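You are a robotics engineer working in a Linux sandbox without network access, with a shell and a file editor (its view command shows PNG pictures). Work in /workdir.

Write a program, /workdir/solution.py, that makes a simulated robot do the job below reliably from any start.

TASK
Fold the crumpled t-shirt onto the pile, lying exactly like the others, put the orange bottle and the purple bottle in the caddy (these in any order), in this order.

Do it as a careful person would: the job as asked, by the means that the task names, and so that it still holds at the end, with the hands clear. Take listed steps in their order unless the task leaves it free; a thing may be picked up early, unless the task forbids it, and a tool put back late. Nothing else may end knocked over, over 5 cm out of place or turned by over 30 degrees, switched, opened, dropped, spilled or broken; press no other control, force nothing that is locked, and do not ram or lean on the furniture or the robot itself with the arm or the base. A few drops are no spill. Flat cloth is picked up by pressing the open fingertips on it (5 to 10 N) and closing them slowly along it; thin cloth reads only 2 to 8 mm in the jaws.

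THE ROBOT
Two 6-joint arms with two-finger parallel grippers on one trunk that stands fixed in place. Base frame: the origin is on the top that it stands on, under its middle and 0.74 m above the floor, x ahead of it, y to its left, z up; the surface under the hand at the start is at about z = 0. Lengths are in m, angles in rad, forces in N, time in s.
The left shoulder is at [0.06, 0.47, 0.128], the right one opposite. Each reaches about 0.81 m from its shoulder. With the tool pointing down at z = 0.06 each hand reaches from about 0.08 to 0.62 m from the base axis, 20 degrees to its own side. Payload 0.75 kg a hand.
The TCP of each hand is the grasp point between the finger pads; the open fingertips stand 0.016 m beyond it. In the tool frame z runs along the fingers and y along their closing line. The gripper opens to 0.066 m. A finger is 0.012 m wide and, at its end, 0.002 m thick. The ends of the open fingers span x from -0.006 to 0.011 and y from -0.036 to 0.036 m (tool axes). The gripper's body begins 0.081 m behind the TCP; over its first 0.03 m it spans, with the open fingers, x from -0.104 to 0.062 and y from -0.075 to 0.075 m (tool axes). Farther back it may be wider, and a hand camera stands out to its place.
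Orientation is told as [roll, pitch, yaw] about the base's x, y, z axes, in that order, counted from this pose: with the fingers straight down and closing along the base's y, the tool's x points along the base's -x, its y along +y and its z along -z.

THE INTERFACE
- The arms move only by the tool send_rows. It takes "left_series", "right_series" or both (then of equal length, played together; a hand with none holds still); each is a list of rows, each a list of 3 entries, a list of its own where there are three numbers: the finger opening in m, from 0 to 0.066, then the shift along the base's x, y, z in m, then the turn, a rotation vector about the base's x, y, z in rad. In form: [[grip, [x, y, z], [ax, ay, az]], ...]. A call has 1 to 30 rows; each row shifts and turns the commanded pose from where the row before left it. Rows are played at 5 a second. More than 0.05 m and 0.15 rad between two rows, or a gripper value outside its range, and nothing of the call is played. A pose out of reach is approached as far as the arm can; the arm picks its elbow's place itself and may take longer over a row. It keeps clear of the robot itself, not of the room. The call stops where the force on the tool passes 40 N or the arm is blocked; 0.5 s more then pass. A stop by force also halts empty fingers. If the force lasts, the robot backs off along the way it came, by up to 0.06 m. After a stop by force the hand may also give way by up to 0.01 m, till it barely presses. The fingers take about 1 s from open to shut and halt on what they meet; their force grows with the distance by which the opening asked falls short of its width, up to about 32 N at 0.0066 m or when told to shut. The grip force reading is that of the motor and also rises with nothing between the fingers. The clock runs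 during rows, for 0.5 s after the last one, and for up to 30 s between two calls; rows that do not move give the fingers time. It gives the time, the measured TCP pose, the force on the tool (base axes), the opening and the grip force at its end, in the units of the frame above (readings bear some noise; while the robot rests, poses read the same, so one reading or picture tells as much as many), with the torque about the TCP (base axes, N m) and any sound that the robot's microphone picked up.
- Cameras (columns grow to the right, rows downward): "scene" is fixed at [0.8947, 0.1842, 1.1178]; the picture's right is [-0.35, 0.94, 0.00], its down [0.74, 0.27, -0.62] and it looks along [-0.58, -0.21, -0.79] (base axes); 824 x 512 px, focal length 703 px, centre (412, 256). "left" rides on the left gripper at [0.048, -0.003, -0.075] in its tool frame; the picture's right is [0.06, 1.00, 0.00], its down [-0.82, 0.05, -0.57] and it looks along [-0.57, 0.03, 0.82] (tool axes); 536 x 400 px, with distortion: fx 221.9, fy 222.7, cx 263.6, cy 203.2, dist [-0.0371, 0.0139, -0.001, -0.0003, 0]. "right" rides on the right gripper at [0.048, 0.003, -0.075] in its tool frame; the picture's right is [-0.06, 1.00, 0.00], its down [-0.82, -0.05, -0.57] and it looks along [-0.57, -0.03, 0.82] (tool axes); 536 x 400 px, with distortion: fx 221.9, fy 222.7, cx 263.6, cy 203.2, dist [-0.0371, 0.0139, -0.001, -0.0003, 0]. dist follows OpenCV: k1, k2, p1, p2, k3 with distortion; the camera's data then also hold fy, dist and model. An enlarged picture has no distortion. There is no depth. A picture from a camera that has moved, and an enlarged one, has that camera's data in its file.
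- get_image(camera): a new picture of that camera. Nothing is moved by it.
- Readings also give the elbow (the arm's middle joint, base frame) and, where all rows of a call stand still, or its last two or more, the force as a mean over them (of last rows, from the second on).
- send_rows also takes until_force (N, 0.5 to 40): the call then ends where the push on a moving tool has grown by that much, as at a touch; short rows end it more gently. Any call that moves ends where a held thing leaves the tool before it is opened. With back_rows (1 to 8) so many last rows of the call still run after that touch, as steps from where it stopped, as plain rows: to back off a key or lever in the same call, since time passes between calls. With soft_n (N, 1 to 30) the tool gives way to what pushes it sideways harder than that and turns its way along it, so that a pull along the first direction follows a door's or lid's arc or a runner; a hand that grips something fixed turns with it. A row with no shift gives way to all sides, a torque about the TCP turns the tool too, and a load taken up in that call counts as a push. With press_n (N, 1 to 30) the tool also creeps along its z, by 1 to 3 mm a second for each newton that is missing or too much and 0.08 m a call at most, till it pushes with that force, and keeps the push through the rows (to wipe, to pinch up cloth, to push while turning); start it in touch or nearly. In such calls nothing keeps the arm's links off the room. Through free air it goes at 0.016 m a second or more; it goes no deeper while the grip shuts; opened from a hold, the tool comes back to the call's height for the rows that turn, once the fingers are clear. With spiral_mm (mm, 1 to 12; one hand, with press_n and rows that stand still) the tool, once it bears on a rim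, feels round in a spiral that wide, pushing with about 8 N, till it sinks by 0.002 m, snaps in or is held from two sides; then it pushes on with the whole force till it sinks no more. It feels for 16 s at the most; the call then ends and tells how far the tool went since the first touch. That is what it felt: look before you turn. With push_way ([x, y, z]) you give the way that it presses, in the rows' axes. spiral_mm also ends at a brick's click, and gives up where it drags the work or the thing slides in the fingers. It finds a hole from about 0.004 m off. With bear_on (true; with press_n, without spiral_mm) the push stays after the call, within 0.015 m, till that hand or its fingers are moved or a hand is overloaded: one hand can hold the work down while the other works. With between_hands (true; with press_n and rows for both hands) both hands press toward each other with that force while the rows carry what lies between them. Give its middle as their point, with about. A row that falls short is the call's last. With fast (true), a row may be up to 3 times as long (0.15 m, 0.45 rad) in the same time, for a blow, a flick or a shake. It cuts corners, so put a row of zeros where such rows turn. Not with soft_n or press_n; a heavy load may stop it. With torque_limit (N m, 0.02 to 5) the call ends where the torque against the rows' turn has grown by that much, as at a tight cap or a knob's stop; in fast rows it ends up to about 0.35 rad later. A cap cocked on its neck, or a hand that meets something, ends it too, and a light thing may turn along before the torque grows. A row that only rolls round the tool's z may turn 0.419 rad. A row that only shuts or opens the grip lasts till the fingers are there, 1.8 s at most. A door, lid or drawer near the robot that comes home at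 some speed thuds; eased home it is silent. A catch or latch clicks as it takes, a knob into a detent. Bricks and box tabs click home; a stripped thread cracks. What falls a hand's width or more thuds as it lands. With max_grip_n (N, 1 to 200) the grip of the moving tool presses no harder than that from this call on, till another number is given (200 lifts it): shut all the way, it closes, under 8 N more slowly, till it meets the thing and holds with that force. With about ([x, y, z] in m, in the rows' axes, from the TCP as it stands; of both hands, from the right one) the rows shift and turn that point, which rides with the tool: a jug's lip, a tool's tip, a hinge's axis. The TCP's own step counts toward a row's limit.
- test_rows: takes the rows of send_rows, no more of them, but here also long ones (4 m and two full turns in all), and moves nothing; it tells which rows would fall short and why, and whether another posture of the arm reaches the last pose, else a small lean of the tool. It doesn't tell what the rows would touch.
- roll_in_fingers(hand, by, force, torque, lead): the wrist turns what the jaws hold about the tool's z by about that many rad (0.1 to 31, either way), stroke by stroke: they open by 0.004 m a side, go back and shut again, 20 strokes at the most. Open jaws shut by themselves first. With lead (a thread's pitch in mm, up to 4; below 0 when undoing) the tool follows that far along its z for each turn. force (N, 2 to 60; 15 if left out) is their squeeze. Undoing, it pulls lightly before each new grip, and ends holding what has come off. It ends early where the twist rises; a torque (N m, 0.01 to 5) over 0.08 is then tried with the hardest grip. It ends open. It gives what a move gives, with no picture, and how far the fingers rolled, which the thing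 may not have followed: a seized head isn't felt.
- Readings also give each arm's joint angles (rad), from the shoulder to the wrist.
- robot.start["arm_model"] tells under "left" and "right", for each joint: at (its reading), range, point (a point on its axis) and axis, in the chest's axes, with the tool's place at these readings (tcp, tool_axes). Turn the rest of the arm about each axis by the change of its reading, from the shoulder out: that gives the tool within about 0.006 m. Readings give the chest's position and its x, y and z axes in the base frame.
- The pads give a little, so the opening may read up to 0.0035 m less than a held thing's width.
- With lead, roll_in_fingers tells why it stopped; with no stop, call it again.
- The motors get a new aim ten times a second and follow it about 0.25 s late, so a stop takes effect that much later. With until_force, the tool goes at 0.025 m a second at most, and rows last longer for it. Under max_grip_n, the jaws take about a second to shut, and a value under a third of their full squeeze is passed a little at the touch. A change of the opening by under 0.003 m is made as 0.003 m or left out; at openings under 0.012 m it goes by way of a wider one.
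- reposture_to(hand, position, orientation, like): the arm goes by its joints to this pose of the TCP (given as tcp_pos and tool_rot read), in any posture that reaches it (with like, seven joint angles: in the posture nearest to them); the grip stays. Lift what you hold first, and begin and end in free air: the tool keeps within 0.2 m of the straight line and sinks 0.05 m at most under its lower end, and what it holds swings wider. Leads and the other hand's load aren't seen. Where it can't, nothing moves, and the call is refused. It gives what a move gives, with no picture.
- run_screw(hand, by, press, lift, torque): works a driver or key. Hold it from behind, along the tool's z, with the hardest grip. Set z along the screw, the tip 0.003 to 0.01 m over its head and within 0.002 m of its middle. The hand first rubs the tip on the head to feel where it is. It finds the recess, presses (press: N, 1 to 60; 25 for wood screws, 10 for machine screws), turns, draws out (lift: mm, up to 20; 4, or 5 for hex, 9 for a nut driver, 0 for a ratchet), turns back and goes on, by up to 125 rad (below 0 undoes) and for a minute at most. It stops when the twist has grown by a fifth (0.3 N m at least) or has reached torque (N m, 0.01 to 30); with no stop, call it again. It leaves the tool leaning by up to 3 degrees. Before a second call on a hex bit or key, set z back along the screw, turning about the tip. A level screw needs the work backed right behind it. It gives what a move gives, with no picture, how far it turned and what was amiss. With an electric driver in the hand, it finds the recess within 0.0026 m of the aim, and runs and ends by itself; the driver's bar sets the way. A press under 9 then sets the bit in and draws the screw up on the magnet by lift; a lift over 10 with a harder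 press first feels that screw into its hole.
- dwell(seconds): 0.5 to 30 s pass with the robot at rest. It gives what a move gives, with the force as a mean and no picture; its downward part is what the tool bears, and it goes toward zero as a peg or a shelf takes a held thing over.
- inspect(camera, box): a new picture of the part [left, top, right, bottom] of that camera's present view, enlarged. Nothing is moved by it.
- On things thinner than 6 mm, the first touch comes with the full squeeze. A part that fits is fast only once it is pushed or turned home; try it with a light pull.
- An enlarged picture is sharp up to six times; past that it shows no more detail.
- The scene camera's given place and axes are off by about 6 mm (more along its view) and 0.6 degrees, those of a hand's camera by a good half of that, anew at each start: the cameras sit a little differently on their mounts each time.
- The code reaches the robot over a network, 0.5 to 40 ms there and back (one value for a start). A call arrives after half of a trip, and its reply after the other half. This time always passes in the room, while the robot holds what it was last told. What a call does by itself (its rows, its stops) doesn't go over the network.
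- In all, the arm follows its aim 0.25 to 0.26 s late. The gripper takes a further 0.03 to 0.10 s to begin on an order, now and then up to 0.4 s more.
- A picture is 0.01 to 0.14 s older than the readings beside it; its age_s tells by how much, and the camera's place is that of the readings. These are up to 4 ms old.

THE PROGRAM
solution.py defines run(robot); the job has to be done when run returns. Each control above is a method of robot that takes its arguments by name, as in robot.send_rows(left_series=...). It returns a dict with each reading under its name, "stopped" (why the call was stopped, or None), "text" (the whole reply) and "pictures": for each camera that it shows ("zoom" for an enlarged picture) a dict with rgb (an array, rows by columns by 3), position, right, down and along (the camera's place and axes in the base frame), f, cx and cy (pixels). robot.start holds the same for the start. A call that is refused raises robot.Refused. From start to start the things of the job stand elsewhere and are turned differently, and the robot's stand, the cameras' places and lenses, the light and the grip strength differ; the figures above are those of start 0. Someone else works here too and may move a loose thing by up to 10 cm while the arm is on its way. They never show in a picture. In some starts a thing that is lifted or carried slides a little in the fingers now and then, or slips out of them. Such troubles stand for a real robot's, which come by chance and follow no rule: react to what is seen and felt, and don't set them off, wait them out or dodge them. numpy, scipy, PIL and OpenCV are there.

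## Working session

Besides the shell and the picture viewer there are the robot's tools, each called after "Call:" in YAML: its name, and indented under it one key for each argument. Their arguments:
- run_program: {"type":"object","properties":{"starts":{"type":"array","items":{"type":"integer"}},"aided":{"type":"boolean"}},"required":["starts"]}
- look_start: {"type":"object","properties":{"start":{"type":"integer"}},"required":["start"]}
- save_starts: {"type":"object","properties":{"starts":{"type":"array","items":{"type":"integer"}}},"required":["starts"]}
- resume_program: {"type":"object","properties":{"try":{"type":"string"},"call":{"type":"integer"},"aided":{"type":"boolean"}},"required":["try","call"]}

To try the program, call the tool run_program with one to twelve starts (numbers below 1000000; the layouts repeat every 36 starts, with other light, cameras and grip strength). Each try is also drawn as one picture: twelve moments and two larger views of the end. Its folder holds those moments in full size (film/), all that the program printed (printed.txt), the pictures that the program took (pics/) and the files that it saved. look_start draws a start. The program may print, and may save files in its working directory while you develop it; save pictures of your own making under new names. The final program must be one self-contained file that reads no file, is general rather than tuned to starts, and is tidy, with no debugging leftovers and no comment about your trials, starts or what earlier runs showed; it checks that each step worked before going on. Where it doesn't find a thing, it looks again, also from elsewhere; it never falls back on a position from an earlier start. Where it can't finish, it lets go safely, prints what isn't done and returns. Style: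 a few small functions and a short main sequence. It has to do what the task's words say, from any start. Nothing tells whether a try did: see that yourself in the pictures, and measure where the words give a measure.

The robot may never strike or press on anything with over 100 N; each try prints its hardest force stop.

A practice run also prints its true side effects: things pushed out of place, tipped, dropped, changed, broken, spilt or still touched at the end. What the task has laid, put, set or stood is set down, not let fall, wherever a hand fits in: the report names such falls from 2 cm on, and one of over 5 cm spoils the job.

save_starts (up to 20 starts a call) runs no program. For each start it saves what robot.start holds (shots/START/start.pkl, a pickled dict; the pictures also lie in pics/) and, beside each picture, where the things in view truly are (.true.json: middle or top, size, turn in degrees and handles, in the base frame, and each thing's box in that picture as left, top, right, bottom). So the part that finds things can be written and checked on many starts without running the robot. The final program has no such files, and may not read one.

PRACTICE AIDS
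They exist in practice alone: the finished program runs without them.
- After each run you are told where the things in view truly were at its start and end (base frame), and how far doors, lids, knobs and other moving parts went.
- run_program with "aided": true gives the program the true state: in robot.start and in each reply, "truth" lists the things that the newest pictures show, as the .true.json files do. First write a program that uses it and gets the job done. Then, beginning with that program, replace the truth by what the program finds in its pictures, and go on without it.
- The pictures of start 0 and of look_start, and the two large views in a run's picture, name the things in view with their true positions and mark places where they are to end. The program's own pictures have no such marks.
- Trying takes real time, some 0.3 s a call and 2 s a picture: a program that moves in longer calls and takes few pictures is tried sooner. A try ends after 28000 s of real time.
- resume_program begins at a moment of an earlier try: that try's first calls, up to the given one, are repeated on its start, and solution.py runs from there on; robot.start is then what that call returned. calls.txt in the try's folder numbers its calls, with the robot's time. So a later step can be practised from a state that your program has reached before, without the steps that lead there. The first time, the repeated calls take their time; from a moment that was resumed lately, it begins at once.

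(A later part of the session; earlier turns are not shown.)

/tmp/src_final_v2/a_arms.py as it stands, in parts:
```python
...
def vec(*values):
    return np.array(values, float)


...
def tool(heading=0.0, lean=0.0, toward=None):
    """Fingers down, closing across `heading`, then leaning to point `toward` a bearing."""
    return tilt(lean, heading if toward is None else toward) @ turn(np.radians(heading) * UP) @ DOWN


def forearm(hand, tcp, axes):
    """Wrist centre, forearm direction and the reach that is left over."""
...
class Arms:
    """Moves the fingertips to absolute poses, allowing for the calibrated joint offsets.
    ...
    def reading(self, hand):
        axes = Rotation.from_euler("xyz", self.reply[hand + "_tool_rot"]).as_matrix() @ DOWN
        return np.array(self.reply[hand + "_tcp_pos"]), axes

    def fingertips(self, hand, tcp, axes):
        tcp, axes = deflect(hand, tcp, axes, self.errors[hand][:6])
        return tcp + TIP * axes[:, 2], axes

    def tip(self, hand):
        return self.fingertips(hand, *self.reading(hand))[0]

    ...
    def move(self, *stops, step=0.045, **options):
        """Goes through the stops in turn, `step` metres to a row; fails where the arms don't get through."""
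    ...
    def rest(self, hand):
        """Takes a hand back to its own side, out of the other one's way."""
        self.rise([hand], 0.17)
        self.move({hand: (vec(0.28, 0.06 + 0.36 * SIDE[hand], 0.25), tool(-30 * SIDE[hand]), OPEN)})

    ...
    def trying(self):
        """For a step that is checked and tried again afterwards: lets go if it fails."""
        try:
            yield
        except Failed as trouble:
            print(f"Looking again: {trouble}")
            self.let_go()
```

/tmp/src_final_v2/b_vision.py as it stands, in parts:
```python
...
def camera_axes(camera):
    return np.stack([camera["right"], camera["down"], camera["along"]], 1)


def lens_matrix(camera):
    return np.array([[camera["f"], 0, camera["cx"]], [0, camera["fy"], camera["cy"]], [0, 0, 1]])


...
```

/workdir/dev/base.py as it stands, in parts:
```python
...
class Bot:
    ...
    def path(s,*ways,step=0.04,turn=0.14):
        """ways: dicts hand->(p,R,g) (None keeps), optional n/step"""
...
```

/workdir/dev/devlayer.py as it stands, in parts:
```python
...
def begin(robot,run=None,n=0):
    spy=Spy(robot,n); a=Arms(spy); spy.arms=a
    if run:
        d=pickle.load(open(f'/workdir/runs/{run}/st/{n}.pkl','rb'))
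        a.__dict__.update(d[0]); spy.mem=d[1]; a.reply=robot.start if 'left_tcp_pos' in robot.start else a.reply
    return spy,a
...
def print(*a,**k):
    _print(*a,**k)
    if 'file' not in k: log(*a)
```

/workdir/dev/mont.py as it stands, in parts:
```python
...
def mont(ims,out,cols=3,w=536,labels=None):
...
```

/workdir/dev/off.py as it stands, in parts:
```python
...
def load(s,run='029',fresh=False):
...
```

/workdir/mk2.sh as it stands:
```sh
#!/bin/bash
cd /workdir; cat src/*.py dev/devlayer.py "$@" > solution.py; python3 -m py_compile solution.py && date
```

View /workdir/view/m.png

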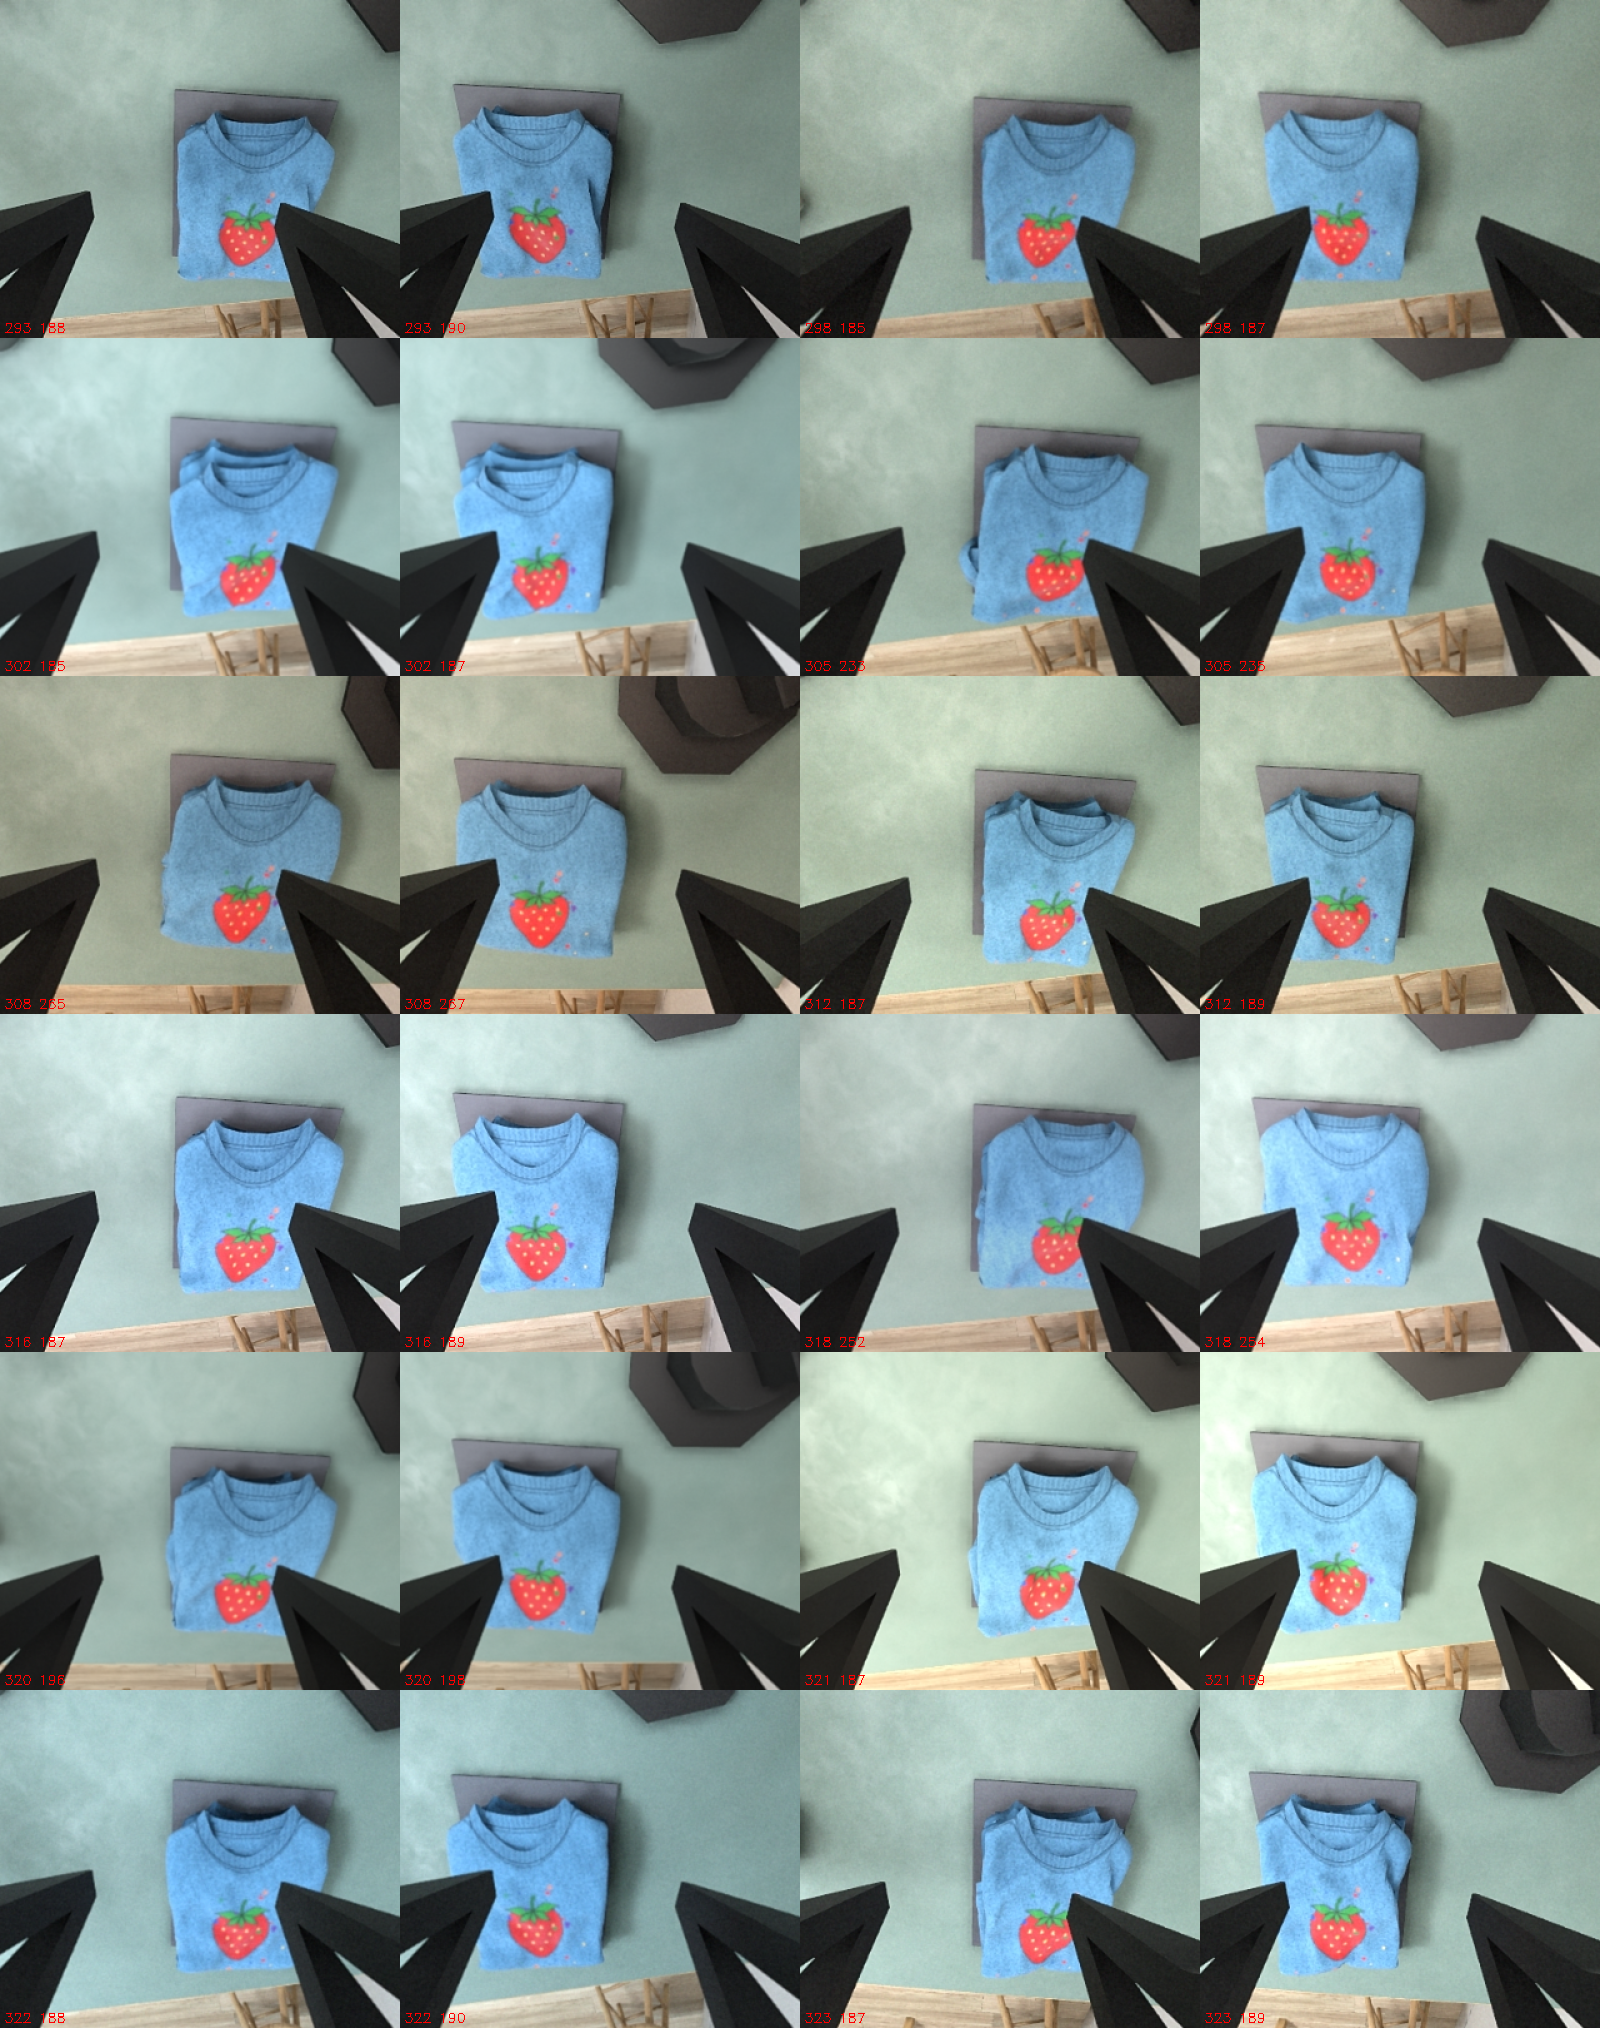

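```bash
cd /workdir && cat > /tmp/seq.py <<'E'
import sys,glob,cv2,numpy as np,json
sys.path.insert(0,'/workdir/dev'); from mont import mont
src=''.join(open(f).read() for f in sorted(glob.glob('/workdir/src/*.py'))); log=lambda *a:None; exec(src)
def top(f,z=0.005):
    c=json.load(open(f[:-3]+'json')); c={k:np.array(v) if isinstance(v,list) else v for k,v in c.items()}
    rgb=cv2.imread(f); place=c['position']; axes=camera_axes(c); r=0.0015; x0,y0=0.0,-0.24
    to=np.array([[0,r,x0-place[0]],[r,0,y0-place[1]],[0,0,z-place[2]]])
    m=cv2.initUndistortRectifyMap(lens_matrix(c),np.asarray(c['dist'],float),np.linalg.inv(axes.T@to),np.eye(3),(380,390),cv2.CV_32FC1)
    return cv2.remap(rgb,*m,cv2.INTER_LINEAR)
ims=[];labs=[]
for s in sys.argv[2:]:
    d=f'runs/{sys.argv[1]}_start{s}'
    R=sorted(glob.glob(d+'/pics/*right.png')); L={int(f.split('/')[-1][:3]) for f in glob.glob(d+'/pics/*left.png')}
    n=[int(f.split('/')[-1][:3]) for f in R]
    pairs=[(k,f) for k,f in zip(n,R) if k-1 in L and k>30]
    pick=[p for i,p in enumerate(pairs) if i and p[0]-pairs[i-1][0]<=4]
    for k,f in pick: ims.append(top(f)); labs.append(f'{s} {k}')
mont(ims,'view/m.png',6,300,labs)
E
python3 /tmp/seq.py 069 305 308 318; for s in 305 308 318; do echo $s; awk '{printf "%s:%s:%s ", $1,$2,substr($4,1,1)}' runs/069_start$s/calls.txt | cut -c300-2600; echo; done
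```

```text
305
3:38.6:s 34:39.5:s 35:40.3:s 36:42.2:s 37:43.3:s 38:44.7:s 39:45.8:s 40:45.8:g 41:47.0:s 42:47.0:g 43:49.9:s 44:50.0:g 45:50.0:g 46:52.2:s 47:53.3:s 48:59.5:s 49:60.4:s 50:63.6:s 51:65.5:s 52:70.5:s 53:71.7:s 54:73.0:s 55:74.9:s 56:75.0:g 57:75.0:g 58:76.1:s 59:76.2:g 60:76.2:g 61:80.3:s 62:81.4:s 63:83.4:s 64:87.4:s 65:94.0:s 66:94.9:s 67:96.5:s 68:97.8:s 69:101.2:s 70:101.2:g 71:101.2:g 72:102.4:s 73:102.4:g 74:102.5:g 75:106.3:s 76:107.5:s 77:110.0:s 78:110.7:s 79:112.3:d 80:113.0:s 81:114.5:s 82:115.9:s 83:119.2:s 84:119.3:g 85:119.3:g 86:120.5:s 87:120.5:g 88:120.5:g 89:123.0:s 90:126.5:s 91:127.7:s 92:129.4:s 93:131.8:s 94:132.9:s 95:134.8:s 96:136.0:s 97:136.7:s 98:139.9:s 99:139.9:g 100:139.9:g 101:141.1:s 102:141.1:g 103:141.1:g 104:143.6:s 105:147.1:s 106:148.3:s 107:150.0:s 108:153.0:s 109:158.7:s 110:160.6:s 111:161.9:s 112:165.0:s 113:165.0:g 114:165.1:g 115:166.2:s 116:166.2:g 117:166.3:g 118:168.7:s 119:172.3:s 120:173.4:s 121:175.8:s 122:178.1:s 123:179.2:s 124:181.4:s 125:182.7:s 126:183.7:s 127:186.8:s 128:186.8:g 129:186.9:g 130:188.0:s 131:188.0:g 132:188.1:g 133:191.9:s 134:193.5:s 135:194.4:s 136:195.8:s 137:199.2:s 138:199.2:g 139:199.2:g 140:200.3:s 141:200.4:g 142:200.4:g 143:204.5:s 144:205.6:s 145:208.2:s 146:211.1:s 147:212.2:s 148:214.2:s 149:215.3:s 150:216.1:s 151:219.5:s 152:219.5:g 153:219.5:g 154:220.7:s 155:220.7:g 156:220.7:g 157:223.6:s 158:224.7:s 159:230.9:s 160:235.4:s 161:237.2:s 162:238.3:s 163:240.2:s 164:240.3:g 165:240.3:g 166:241.4:s 167:241.5:g 168:241.5:g 169:244.1:s 170:247.4:s 171:247.4:g 172:249.0:s 173:249.0:g 174:255.0:s 175:256.1:s 176:262.7:s 177:263.4:s 178:265.0:s 179:268.4:s 180:268.4:g 181:269.9:s 182:269.9:g 183:273.6:s 184:274.5:s 185:276.5:s 186:279.8:s 187:283.8:s 188:288.0:s 189:293.7:s 190:295.9:s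 191:297.0:s 192:300.5:s 193:303.8:s 194:310.5:s 195:317.0:s 196:323.5:s 197:326.2:s 198:327.2:s 199:328.7:s 200:328.8:g 201:330.3:s 202:330.3:g 203:331.4:s 204:336.4:s 205:337.3:s 206:342.9:s 207:344.4:s 208:347.8:s 209:347.8:g 210:349.3:s 211:349.4:g 212:351.3:s 213:352.8:s 214:352.9:g 215:355.6:s 216:355.6:g 217:360.2:s 218:360.2:g 219:361.4:s 220:361.4:g 221:362.3:s 222:363.6:s 223:365.1:s 224:369.7:s 225:370.6:s 226:370.7:g 227:371.9:s 228:373.6:s 229:374.7:s 230:376.1:s 231:378.8:s 232:378.8:g 233:3

308
3:38.9:s 34:39.9:s 35:40.6:s 36:42.3:s 37:43.2:s 38:44.6:s 39:45.3:s 40:46.4:s 41:46.4:g 42:47.6:s 43:47.6:g 44:50.8:s 45:50.8:g 46:50.8:g 47:53.2:s 48:54.1:s 49:60.3:s 50:61.2:s 51:64.3:s 52:66.3:s 53:71.3:s 54:72.5:s 55:73.8:s 56:76.4:s 57:76.4:g 58:76.4:g 59:77.5:s 60:77.5:g 61:77.6:g 62:81.7:s 63:82.8:s 64:84.7:s 65:88.9:s 66:95.5:s 67:96.4:s 68:97.8:s 69:99.1:s 70:102.4:s 71:102.5:g 72:102.5:g 73:103.6:s 74:103.6:g 75:103.6:g 76:107.5:s 77:108.5:s 78:111.2:s 79:112.0:s 80:113.5:d 81:114.2:s 82:115.7:s 83:117.1:s 84:120.5:s 85:120.5:g 86:120.5:g 87:121.7:s 88:121.7:g 89:121.7:g 90:124.2:s 91:127.7:s 92:128.8:s 93:130.8:s 94:133.1:s 95:134.2:s 96:136.1:s 97:137.3:s 98:138.1:s 99:141.2:s 100:141.2:g 101:141.3:g 102:142.4:s 103:142.4:g 104:142.4:g 105:144.8:s 106:148.4:s 107:149.5:s 108:151.4:s 109:154.6:s 110:156.1:s 111:158.0:s 112:159.2:s 113:162.4:s 114:162.4:g 115:162.4:g 116:163.6:s 117:163.6:g 118:163.6:g 119:167.4:s 120:168.8:s 121:169.9:s 122:171.2:s 123:174.6:s 124:174.6:g 125:174.6:g 126:176.0:s 127:176.0:g 128:176.0:g 129:180.1:s 130:181.2:s 131:183.7:s 132:184.4:s 133:185.9:d 134:186.7:s 135:188.2:s 136:189.5:s 137:192.9:s 138:192.9:g 139:192.9:g 140:194.1:s 141:194.1:g 142:194.1:g 143:196.5:s 144:200.5:s 145:201.4:s 146:203.3:s 147:205.7:s 148:206.8:s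 149:208.7:s 150:209.8:s 151:210.6:s 152:213.9:s 153:213.9:g 154:213.9:g 155:215.1:s 156:215.1:g 157:215.1:g 158:217.7:s 159:221.6:s 160:222.6:s 161:224.3:s 162:228.0:s 163:229.3:s 164:231.3:s 165:232.4:s 166:235.7:s 167:235.8:g 168:235.8:g 169:236.9:s 170:236.9:g 171:236.9:g 172:239.3:s 173:243.3:s 174:244.2:s 175:246.1:s 176:248.5:s 177:249.6:s 178:251.5:s 179:252.7:s 180:253.4:s 181:256.7:s 182:256.7:g 183:256.8:g 184:257.9:s 185:257.9:g 186:257.9:g 187:260.6:s 188:261.7:s 189:264.4:s 190:268.8:s 191:270.3:s 192:271.4:s 193:273.5:s 194:273.5:g 195:273.5:g 196:274.7:s 197:274.7:g 198:274.7:g 199:277.1:s 200:280.5:s 201:280.5:g 202:282.0:s 203:282.0:g 204:288.9:s 205:289.9:s 206:295.4:s 207:296.9:s 208:300.3:s 209:300.3:g 210:301.8:s 211:301.8:g 212:305.8:s 213:306.8:s 214:309.1:s 215:312.6:s 216:316.2:s 217:320.4:s 218:326.1:s 219:328.0:s 220:329.2:s 221:331.9:s 222:335.2:s 223:341.9:s 224:348.4:s 225:354.9:s 226:357.6:s 227:358.4:s 228:359.9:s 229:359.9:g 230:361.4:s 231:361.4:g 232:362.4:s 233:36

318
s 33:39.4:s 34:40.3:s 35:41.0:s 36:42.5:s 37:43.6:s 38:45.0:s 39:45.7:s 40:46.8:s 41:46.8:g 42:47.9:s 43:47.9:g 44:49.8:s 45:49.8:g 46:51.0:s 47:51.0:g 48:51.9:s 49:53.2:s 50:54.5:s 51:57.6:s 52:58.5:s 53:59.2:s 54:61.0:s 55:62.1:s 56:63.4:s 57:64.5:s 58:64.5:g 59:65.7:s 60:65.7:g 61:70.1:s 62:70.1:g 63:70.1:g 64:72.3:s 65:73.4:s 66:79.5:s 67:81.0:s 68:84.7:s 69:86.7:s 70:91.6:s 71:92.8:s 72:94.1:s 73:96.0:s 74:96.0:g 75:96.0:g 76:97.2:s 77:97.2:g 78:97.2:g 79:101.3:s 80:102.4:s 81:104.3:s 82:108.5:s 83:115.1:s 84:116.1:s 85:117.5:s 86:118.8:s 87:122.1:s 88:122.1:g 89:122.2:g 90:123.3:s 91:123.3:g 92:123.3:g 93:127.6:s 94:128.5:s 95:130.6:s 96:131.3:s 97:132.9:d 98:133.6:s 99:135.1:s 100:136.5:s 101:139.9:s 102:139.9:g 103:139.9:g 104:141.0:s 105:141.0:g 106:141.0:g 107:143.5:s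 108:147.2:s 109:148.4:s 110:150.3:s 111:151.0:s 112:152.5:d 113:154.0:s 114:155.4:s 115:158.5:s 116:158.5:g 117:158.5:g 118:159.7:s 119:159.7:g 120:159.7:g 121:162.1:s 122:165.9:s 123:166.8:s 124:169.3:s 125:171.8:s 126:173.0:s 127:174.9:s 128:176.0:s 129:179.2:s 130:179.2:g 131:179.2:g 132:180.3:s 133:180.3:g 134:180.3:g 135:182.8:s 136:186.5:s 137:187.7:s 138:189.4:s 139:191.7:s 140:192.8:s 141:194.9:s 142:196.1:s 143:196.8:s 144:199.9:s 145:199.9:g 146:199.9:g 147:201.1:s 148:201.1:g 149:201.1:g 150:205.0:s 151:206.3:s 152:207.4:s 153:208.8:s 154:212.1:s 155:212.1:g 156:212.1:g 157:213.3:s 158:213.3:g 159:213.3:g 160:217.9:s 161:219.2:s 162:221.3:s 163:225.5:s 164:226.6:s 165:228.5:s 166:229.9:s 167:230.6:s 168:233.9:s 169:233.9:g 170:233.9:g 171:235.1:s 172:235.1:g 173:235.1:g 174:237.8:s 175:238.9:s 176:240.6:s 177:244.9:s 178:246.3:s 179:247.4:s 180:249.3:s 181:249.3:g 182:249.3:g 183:250.4:s 184:250.5:g 185:250.5:g 186:252.9:s 187:256.2:s 188:256.2:g 189:257.8:s 190:257.8:g 191:263.9:s 192:264.9:s 193:271.4:s 194:272.1:s 195:273.6:s 196:277.0:s 197:277.0:g 198:278.5:s 199:278.5:g 200:282.3:s 201:283.2:s 202:285.4:s 203:288.7:s 204:292.3:s 205:296.4:s 206:297.8:s 207:299.9:s 208:301.0:s 209:304.5:s 210:307.8:s 211:314.4:s 212:320.9:s 213:327.4:s 214:330.1:s 215:331.1:s 216:332.6:s 217:332.6:g 218:334.1:s 219:334.1:g 220:335.9:d 221:336.6:s 222:337.4:s 223:342.5:s 224:343.4:s 225:349.9:s 226:351.5:s 227:354.8:s 228:354.8:g 229:356.3:s 230:356.3:g 231:358.3:s 232:359.8:s 233:359.8:g 
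```

View /workdir/view/m.png

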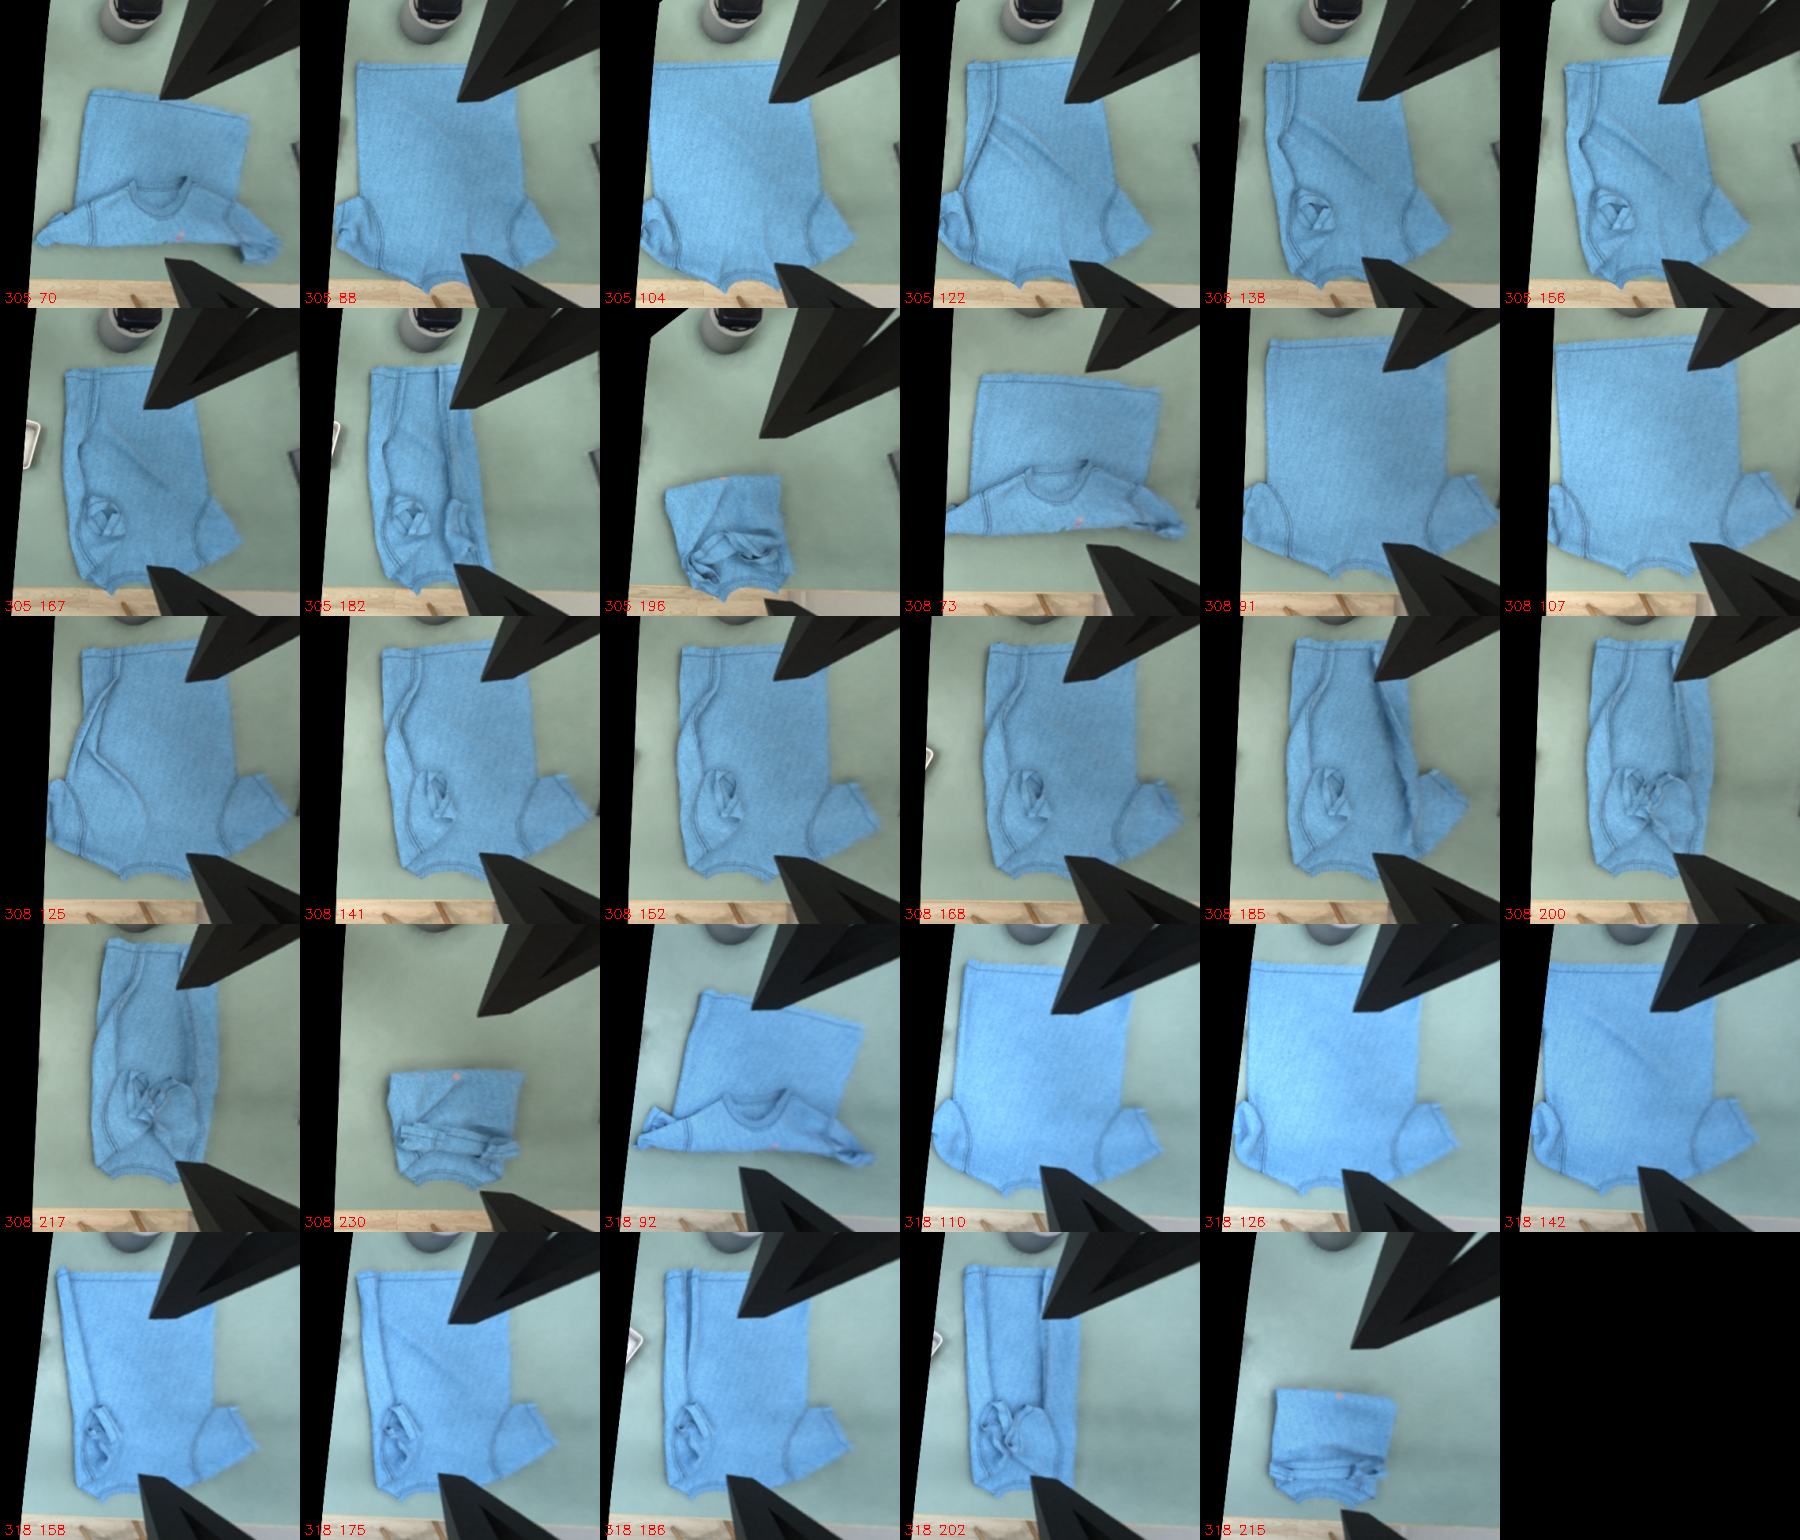

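```bash
cd /workdir && cat > /tmp/fl.py <<'E'
import glob,re,pickle,numpy as np
src=''.join(open(f).read() for f in sorted(glob.glob('/workdir/src/*.py'))); log=lambda *a:None; exec(src)
rows=[]
for f in sorted(glob.glob('runs/0[5-6]*_start*/log.txt')):
    L=open(f).read().split('\n'); seen=0
    for i,l in enumerate(L):
        if 'fold_in.pinch' in l and '| l' in l and '| r' in l and 'fold_in.pinch' in L[i-1] and 'fold_in.pinch' in L[i-2] and 'fold_in.pinch' not in L[i-3]:
            side=L[i-3].split()[1] if L[i-3].startswith('fold') else '?'
            h='l' if side=='right' else 'r'
            g=lambda s:re.search(r'\| '+h+r' \[([^\]]*)\] F\[([^\]]*)\] g([\d.]+)',s)
            try: a,b=g(L[i-1]),g(l)
            except: continue
            n=int(l[1:l.index(']')])
            try:
                A=Arms.__new__(Arms); A.__dict__.update(pickle.load(open(f[:-7]+f'st/{n-1}.pkl','rb'))[0]); hand='left' if h=='l' else 'right'
                ax=A.fingertips(hand,*A.reading(hand))[1]; tl=np.degrees(np.arcsin(ax[2,1])); 
            except Exception as e: tl=99
            t=[float(re.search(r't=([\d.]+)',s).group(1)) for s in (L[i-1],l)]
            tr=[x for x in L[:i] if 'truth' in x]; c=re.findall(r'\[([-\d., ]+)\]',tr[-1])[:2] if tr else ''
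            rows.append((side,abs(tl),f[5:17],a.group(1),b.group(1),'F',b.group(2),float(b.group(3)),round(t[1]-t[0],1),c[0 if side=='right' else 1] if c else '','MISS' if float(b.group(3))<0.0012 else ''))
for r in sorted(rows): 
    if r[0]=='right' or r[-1]: print(r[0],round(r[1],1),*r[2:])
print([ (round(r[1])) for r in rows if r[0]=='left'])
E
python3 /tmp/fl.py
```

```text
left 10.5 067_start256 135 145   6 136 147   3 F  2  6 10 0.0 2.4 0.078, 0.138, 0.002 MISS
left 12.5 053_start192 144 152   4 145 152   1 F 1 4 7 0.0 2.3 0.095, 0.149, 0.003 MISS
left 12.6 067_start272 145 153   6 147 155   2 F  1  5 11 0.0 2.1 0.086, 0.145, 0.004 MISS
left 13.1 063_start269 142 153   7 145 153   3 F 0 5 6 0.0 2.2 0.08, 0.146, 0.002 MISS
left 13.1 067_start264 150 150   7 150 152   3 F  1  5 10 0.0 2.5 0.09, 0.145, 0.008 MISS
left 15.0 052_start177 146 161   1 147 165  -8 F  0  4 11 0.0 2.6 0.09, 0.163, 0.011 MISS
left 25.4 052_start177 136 200   0 137 200  -5 F  0 -2  2 0.0 2.1 0.094, 0.204, 0.01 MISS
right 0.0 063_start285 165 -73   5 167 -73   5 F  0 -2  5 0.0025 1.9 0.09, -0.065, 0.006 
right 0.1 053_start215 160 -93   4 161 -93   4 F  1 -3 12 0.0023 2.7 0.092, -0.087, 0.011 
right 0.1 053_start213 163 -72   7 163 -71   7 F -1  2  7 0.0023 1.7 0.103, -0.071, 0.003 
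right 0.1 051_start141 166 -85   6 166 -86   7 F  1 -2  6 0.0023 1.7 0.095, -0.089, 0.011 
right 0.1 053_start249 164 -75   5 166 -74   5 F 0 2 7 0.0029 1.7 0.086, -0.085, 0.003 
right 0.2 067_start285 171 -77   6 173 -77   7 F  1 -1  7 0.0025 1.9 0.092, -0.085, 0.002 
right 0.2 051_start143 160 -95   3 161 -95   3 F  0 -3  8 0.0021 6.1 0.087, -0.102, 0.002 
right 0.3 051_start139 162 -81   0 162 -81   0 F 0 0 5 0.0022 2.0 0.095, -0.082, 0.002 
right 0.3 052_start177 164 -74   7 164 -73   7 F -1  1  9 0.0029 6.2 0.088, -0.088, 0.002 
right 0.3 051_start108 161 -83   2 161 -84   2 F  1 -3  8 0.0024 1.8 0.086, -0.09, 0.01 
right 0.3 052_start179 165 -89   5 167 -89   5 F  1 -4 10 0.0027 6.2 0.098, -0.098, 0.002 
right 0.4 052_start175 160 -82   1 160 -83   1 F  1 -6  8 0.0022 1.9 0.096, -0.075, 0.005 
right 0.4 053_start180 166 -90   2 167 -91   3 F  2 -4  7 0.002 2.0 0.086, -0.092, 0.008 
right 0.7 067_start262 134 -98   0 137 -99   0 F  1 -3  9 0.0026 6.1 0.093, -0.071, 0.002 
right 0.8 053_start211 160 -84   0 160 -84   0 F  1 -4  9 0.0022 6.1 0.089, -0.089, 0.006 
right 1.1 063_start262 163 -91  -1 164 -92  -1 F  1 -9  8 0.0026 2.0 0.092, -0.076, 0.006 
right 3.9 067_start284  113 -122    4  115 -122    3 F  0 -3  7 0.0022 6.1 0.079, -0.117, 0.002 
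right 5.0 067_start261  154 -122    1  154 -123    0 F  2 -7 10 0.0022 2.7 0.082, -0.117, 0.012 
right 5.1 053_start199  163 -120    3  164 -122    2 F  0 -5 12 0.0022 2.1 0.1, -0.109, 0.005 
right 5.3 051_start115  158 -123    4  159 -124    3 F  0 -2  9 0.0027 1.9 0.091, -0.133, 0.002 
right 5.5 051_start131  157 -123    0  158 -126   -3 F  0 -5 12 0.002 2.3 0.09, -0.124, 0.002 
right 5.7 050_start74/  151 -123    4  152 -125    3 F  0 -2 12 0.002 2.1  
right 5.8 051_start133  145 -126    4  145 -126    3 F  2 -7  6 0.0023 1.9 0.09, -0.122, 0.01 
right 5.8 052_start152  166 -122    6  167 -123    4 F  0 -3 10 0.0025 2.8 0.094, -0.119, 0.01 
right 5.9 051_start137  155 -124    5  156 -124    5 F  1 -3 10 0.0029 2.1 0.088, -0.127, 0.011 
right 6.1 052_start158  151 -125    1  151 -126   -1 F  1 -8  9 0.0022 2.3 0.091, -0.13, 0.01 
right 6.1 052_start161  159 -125    6  160 -128    3 F  0 -3  8 0.0027 1.8 0.093, -0.129, 0.002 
right 6.2 067_start269  158 -125    4  160 -127    2 F  1 -6 10 0.002 1.9 0.092, -0.13, 0.008 
right 6.3 052_start169  153 -127    3  154 -128    1 F  2 -8 10 0.0024 2.1 0.084, -0.126, 0.008 
right 6.3 051_start120  170 -123    4  172 -125    2 F  1 -5 11 0.0021 2.4 0.099, -0.131, 0.002 
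right 6.4 052_start173  155 -126    4  156 -128    2 F  1 -6 12 0.0024 2.3 0.086, -0.127, 0.011 
right 6.5 063_start269  156 -126    3  156 -128    1 F  1 -7  8 0.002 2.1 0.088, -0.127, 0.002 
right 6.5 051_start129  162 -124    7  161 -126    5 F  2 -5 11 0.0023 2.3 0.099, -0.123, 0.005 
right 6.6 052_start147  161 -126    4  161 -126    3 F  1 -6 11 0.0031 6.1 0.084, -0.13, 0.005 
right 6.7 051_start122  164 -124    1  164 -127    0 F  1 -7 10 0.0019 2.2 0.093, -0.123, 0.007 
right 6.7 052_start167  160 -125    2  160 -128    0 F  1 -4 10 0.0025 2.4 0.088, -0.125, 0.01 
right 6.7 067_start278  164 -127    4  164 -129    2 F  1 -6 10 0.0012 2.3 0.085, -0.127, 0.002 
right 6.8 053_start184  161 -126    4  162 -128    3 F  1 -4  9 0.0018 2.1 0.085, -0.114, 0.011 
right 6.9 067_start255  162 -128    4  163 -129    1 F  0 -2  6 0.002 1.9 0.083, -0.131, 0.011 
right 6.9 053_start205  153 -127    4  154 -127    2 F  1 -6 10 0.002 6.2 0.089, -0.129, 0.013 
right 7.1 067_start272  160 -127    4  161 -127    3 F  1 -4 10 0.0024 2.7 0.095, -0.127, 0.006 
right 7.3 053_start197  160 -129    5  161 -130    3 F  1 -1  7 0.0023 6.2 0.092, -0.129, 0.002 
right 7.3 067_start257  158 -128    5  158 -130    3 F  1 -5 11 0.0023 2.1 0.081, -0.128, 0.007 
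right 7.5 051_start112  162 -128    5  161 -130    3 F  1 -6  9 0.0022 2.3 0.083, -0.126, 0.01 
right 7.5 053_start209  158 -130    6  159 -130    4 F 1 1 7 0.002 2.3 0.087, -0.123, 0.012 
right 7.6 067_start266  160 -131    5  161 -133    0 F  1 -7  9 0.0014 1.9 0.092, -0.113, 0.008 
right 7.6 063_start274  161 -130    5  163 -131    4 F 0 3 7 0.0022 2.3 0.087, -0.128, 0.002 
right 7.6 052_start164  142 -134    5  142 -138    3 F  1 -3  8 0.0018 1.7 0.12, -0.113, 0.002 
right 7.7 052_start153  170 -129    3  171 -131    3 F  0 -4  8 0.0018 2.0 0.099, -0.126, 0.002 
right 8.1 067_start256  154 -131    5  154 -132    3 F  0 -6 12 0.002 2.3 0.08, -0.133, 0.007 
right 8.3 053_start187  157 -131    5  158 -133    4 F -1  3  8 0.0023 2.5 0.08, -0.127, 0.011 
right 8.4 063_start277  151 -136    5  151 -138    3 F  1 -5 10 0.0021 2.3 0.091, -0.138, 0.006 
right 8.7 053_start192  156 -133    5  157 -137    2 F  0 -6 10 0.0017 1.8 0.089, -0.129, 0.002 
right 8.8 067_start264  168 -133    4  167 -135    2 F  0 -2  6 0.0022 6.1 0.097, -0.134, 0.002 
[11, 14, 12, 7, 10, 0, 5, 7, 6, 6, 16, 13, 12, 7, 11, 9, 10, 9, 6, 10, 7, 5, 14, 15, 25, 13, 17, 12, 11, 13, 9, 17, 13, 13, 16, 10, 13, 12, 10, 13, 2, 10, 11, 10, 14, 15, 13, 11, 4, 13, 12, 9, 20]
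```

```bash
cd /workdir && cat > dev/e52.py <<'E'
def run(robot):
    global reachable
    spy,arms=begin(robot)
    print([j['range'] for j in robot.start['arm_model']['left']['joints']] if 'joints' in robot.start['arm_model']['left'] else robot.start['arm_model']['left'])
    arms.rest('right')
    arms.move({'left':(vec(0.13,-0.1,0.15),tool())})
    reachable=lambda hand,tip,axes: axes
    for y in (-0.10,-0.11,-0.116,-0.122,-0.13,-0.14):
        with arms.trying():
            arms.move({'left':(vec(0.13,y,0.05),tool(),0.036)},{'left':(vec(0.13,y,0.012),)})
            arms.move({'left':(vec(0.13,y,0.003),)},step=0.008)
            tcp,ax=arms.reading('left')
            print(y,'spare',round(forearm('left',vec(0.13,y,0.019),tool())[2],4),arms.tip('left'),'tilt',np.degrees(np.arcsin(ax[2,:2])),arms.reply['left_joint angles'],arms.reply['time_s'])
            s={'left':()}
            arms.move(s,s,s,{'left':(None,None,0)},press_n=7,push_way=[0,0,-1])
            tcp,ax=arms.reading('left')
            print('   ',arms.tip('left'),'tilt',np.degrees(np.arcsin(ax[2,:2])),arms.reply['left_ft_force'],arms.reply['time_s'],arms.reply['text'][:160].replace('\n',' '))
E
./mk2.sh dev/e52.py
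```

```text
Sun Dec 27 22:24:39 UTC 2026
```

Call:
run_program:
  starts: [305]
  aided: true

```text
start 305: the program ran to its end; ended at 29 s after 20 calls; force stops 0; side effects: none; picture: runs/070_start305/film.png
truly, at the start (base frame, m): painting t-shirt middle [0.232, 0.045, 0.032], its own corners (two of the hem, then the upper outer ends) [[0.308, 0.021, 0.001], [0.237, 0.04, 0.001], [0.221, 0.156, 0.001], [0.257, -0.046, 0.001]], the middle of its top edge [0.161, 0.096, 0.005], 21% lying open; orange bottle middle [0.369, -0.221, 0.044], turned 26.0 degrees; paint caddy top [0.236, -0.239, 0.004], turned 76.0 degrees; purple bottle middle [0.33, -0.324, 0.044], turned -83.0 degrees; folded t-shirt middle [0.335, 0.479, 0.039], turned 108.0 degrees; folded t-shirt middle [0.328, 0.472, 0.018], turned 106.0 degrees; shirt board middle [0.333, 0.475, 0.004], turned 107.0 degrees; caddy middle [0.236, -0.239, 0.02], turned 76.0 degrees
truly, at the end (base frame, m): painting t-shirt middle [0.232, 0.045, 0.032], its own corners (two of the hem, then the upper outer ends) [[0.308, 0.021, 0.001], [0.237, 0.04, 0.001], [0.221, 0.156, 0.001], [0.257, -0.046, 0.001]], the middle of its top edge [0.161, 0.096, 0.005], 21% lying open; orange bottle middle [0.369, -0.221, 0.044], turned 26.0 degrees; paint caddy top [0.236, -0.239, 0.004], turned 76.0 degrees; purple bottle middle [0.33, -0.324, 0.044], turned -83.0 degrees; caddy middle [0.236, -0.239, 0.02], turned 76.0 degrees
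], [0.2987, 0.4693, 0.3062], [0.3987, 0.469, 0.3076], [0.3971, 0.4692, 0.2029]], 'axis': [[0.0, 0.0, -1.0], [0.0029, 1.0, 0.0], [0.0, 0.0, 0.0], [0.0029, 1.0, 0.0], [-0.9999, 0.0029, -0.0139], [0.0029, 1.0, 0.002], [0.0145, -0.0021, 0.9999]], 'slides': [False, False, False, False, False, False, False], 'tcp': [0.3958, 0.4694, 0.1079], 'tool_axes': [[-0.9999, 0.0009, 0.0137], [0.0009, 1.0, 0.002], [-0.0137, 0.0021, -0.9999]]}
-0.1 spare 0.0244 [ 0.129 -0.099  0.   ] tilt [-0.115  0.286] [1.45, 0.939, 0.0, 0.77, -0.002, 1.438, 1.452] 7.4
    [ 0.13  -0.099  0.   ] tilt [0.229 0.229] [-0.2, -1.0, 8.8] 9.1 time_s: 9.1 left_tcp_pos: [0.1297, -0.0986, 0.0163] left_tool_rot: [0.004, 0.004, -0.005] left_ft_force: [-0.2, -1.0, 8.8] left_mean force: [-0.26, 1.59, 8.81] 
-0.11 spare 0.0145 [ 0.131 -0.11   0.003] tilt [-0.115 -0.115] [1.449, 1.0, 0.0, 0.641, -0.002, 1.499, 1.456] 11.3
    [ 0.131 -0.109  0.   ] tilt [-0.115  0.286] [-1.2, 13.0, 6.8] 13.2 time_s: 13.2 left_tcp_pos: [0.1312, -0.1086, 0.0164] left_tool_rot: [0.005, -0.002, 0.002] left_ft_force: [-1.2, 13.0, 6.8] left_mean force: [-0.3, 5.3, 7.53] l
-0.116 spare 0.0087 [ 0.13  -0.115  0.001] tilt [-0.115  0.458] [1.452, 1.065, 0.0, 0.524, -0.003, 1.562, 1.454] 15.2
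    [ 0.129 -0.115  0.   ] tilt [0.286 0.115] [0.4, -4.5, 6.3] 17.0 time_s: 17.0 left_tcp_pos: [0.1293, -0.1153, 0.0163] left_tool_rot: [0.002, 0.005, -0.009] left_ft_force: [0.4, -4.5, 6.3] left_mean force: [1.11, -5.29, 6.32] 
-0.122 spare 0.0028 [ 0.129 -0.12   0.001] tilt [0.172 0.401] [1.452, 1.114, 0.0, 0.426, 0.003, 1.609, 1.452] 19.5
    [ 0.13  -0.12   0.001] tilt [ 0.115 -0.115] [-0.4, 2.1, 7.3] 21.6 time_s: 21.6 left_tcp_pos: [0.1297, -0.1202, 0.0165] left_tool_rot: [-0.002, 0.002, -0.002] left_ft_force: [-0.4, 2.1, 7.3] left_mean force: [0.15, 0.84, 7.51] 
-0.13 spare -0.0051 [ 0.13  -0.124  0.013] tilt [ 0.    -0.286] [1.454, 1.166, 0.0, 0.281, 0.002, 1.691, 1.461] 23.6
    [ 0.129 -0.123  0.001] tilt [0.115 0.172] [0.1, -1.6, 4.3] 25.3 time_s: 25.3 left_tcp_pos: [0.1295, -0.1228, 0.0168] left_tool_rot: [0.003, 0.002, 0.007] left_ft_force: [0.1, -1.6, 4.3] left_mean force: [0.39, -1.89, 2.97] l
-0.14 spare -0.0149 [ 0.129 -0.123  0.001] tilt [0.115 0.516] [1.454, 1.225, 0.0, 0.201, 0.002, 1.724, 1.459] 27.4
    [ 0.13  -0.124  0.001] tilt [0.115 0.229] [0.5, 3.6, 4.8] 29.1 time_s: 29.1 left_tcp_pos: [0.1299, -0.1245, 0.0169] left_tool_rot: [0.004, 0.002, -0.005] left_ft_force: [0.5, 3.6, 4.8] left_mean force: [-0.15, 3.33, 5.11] l
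```

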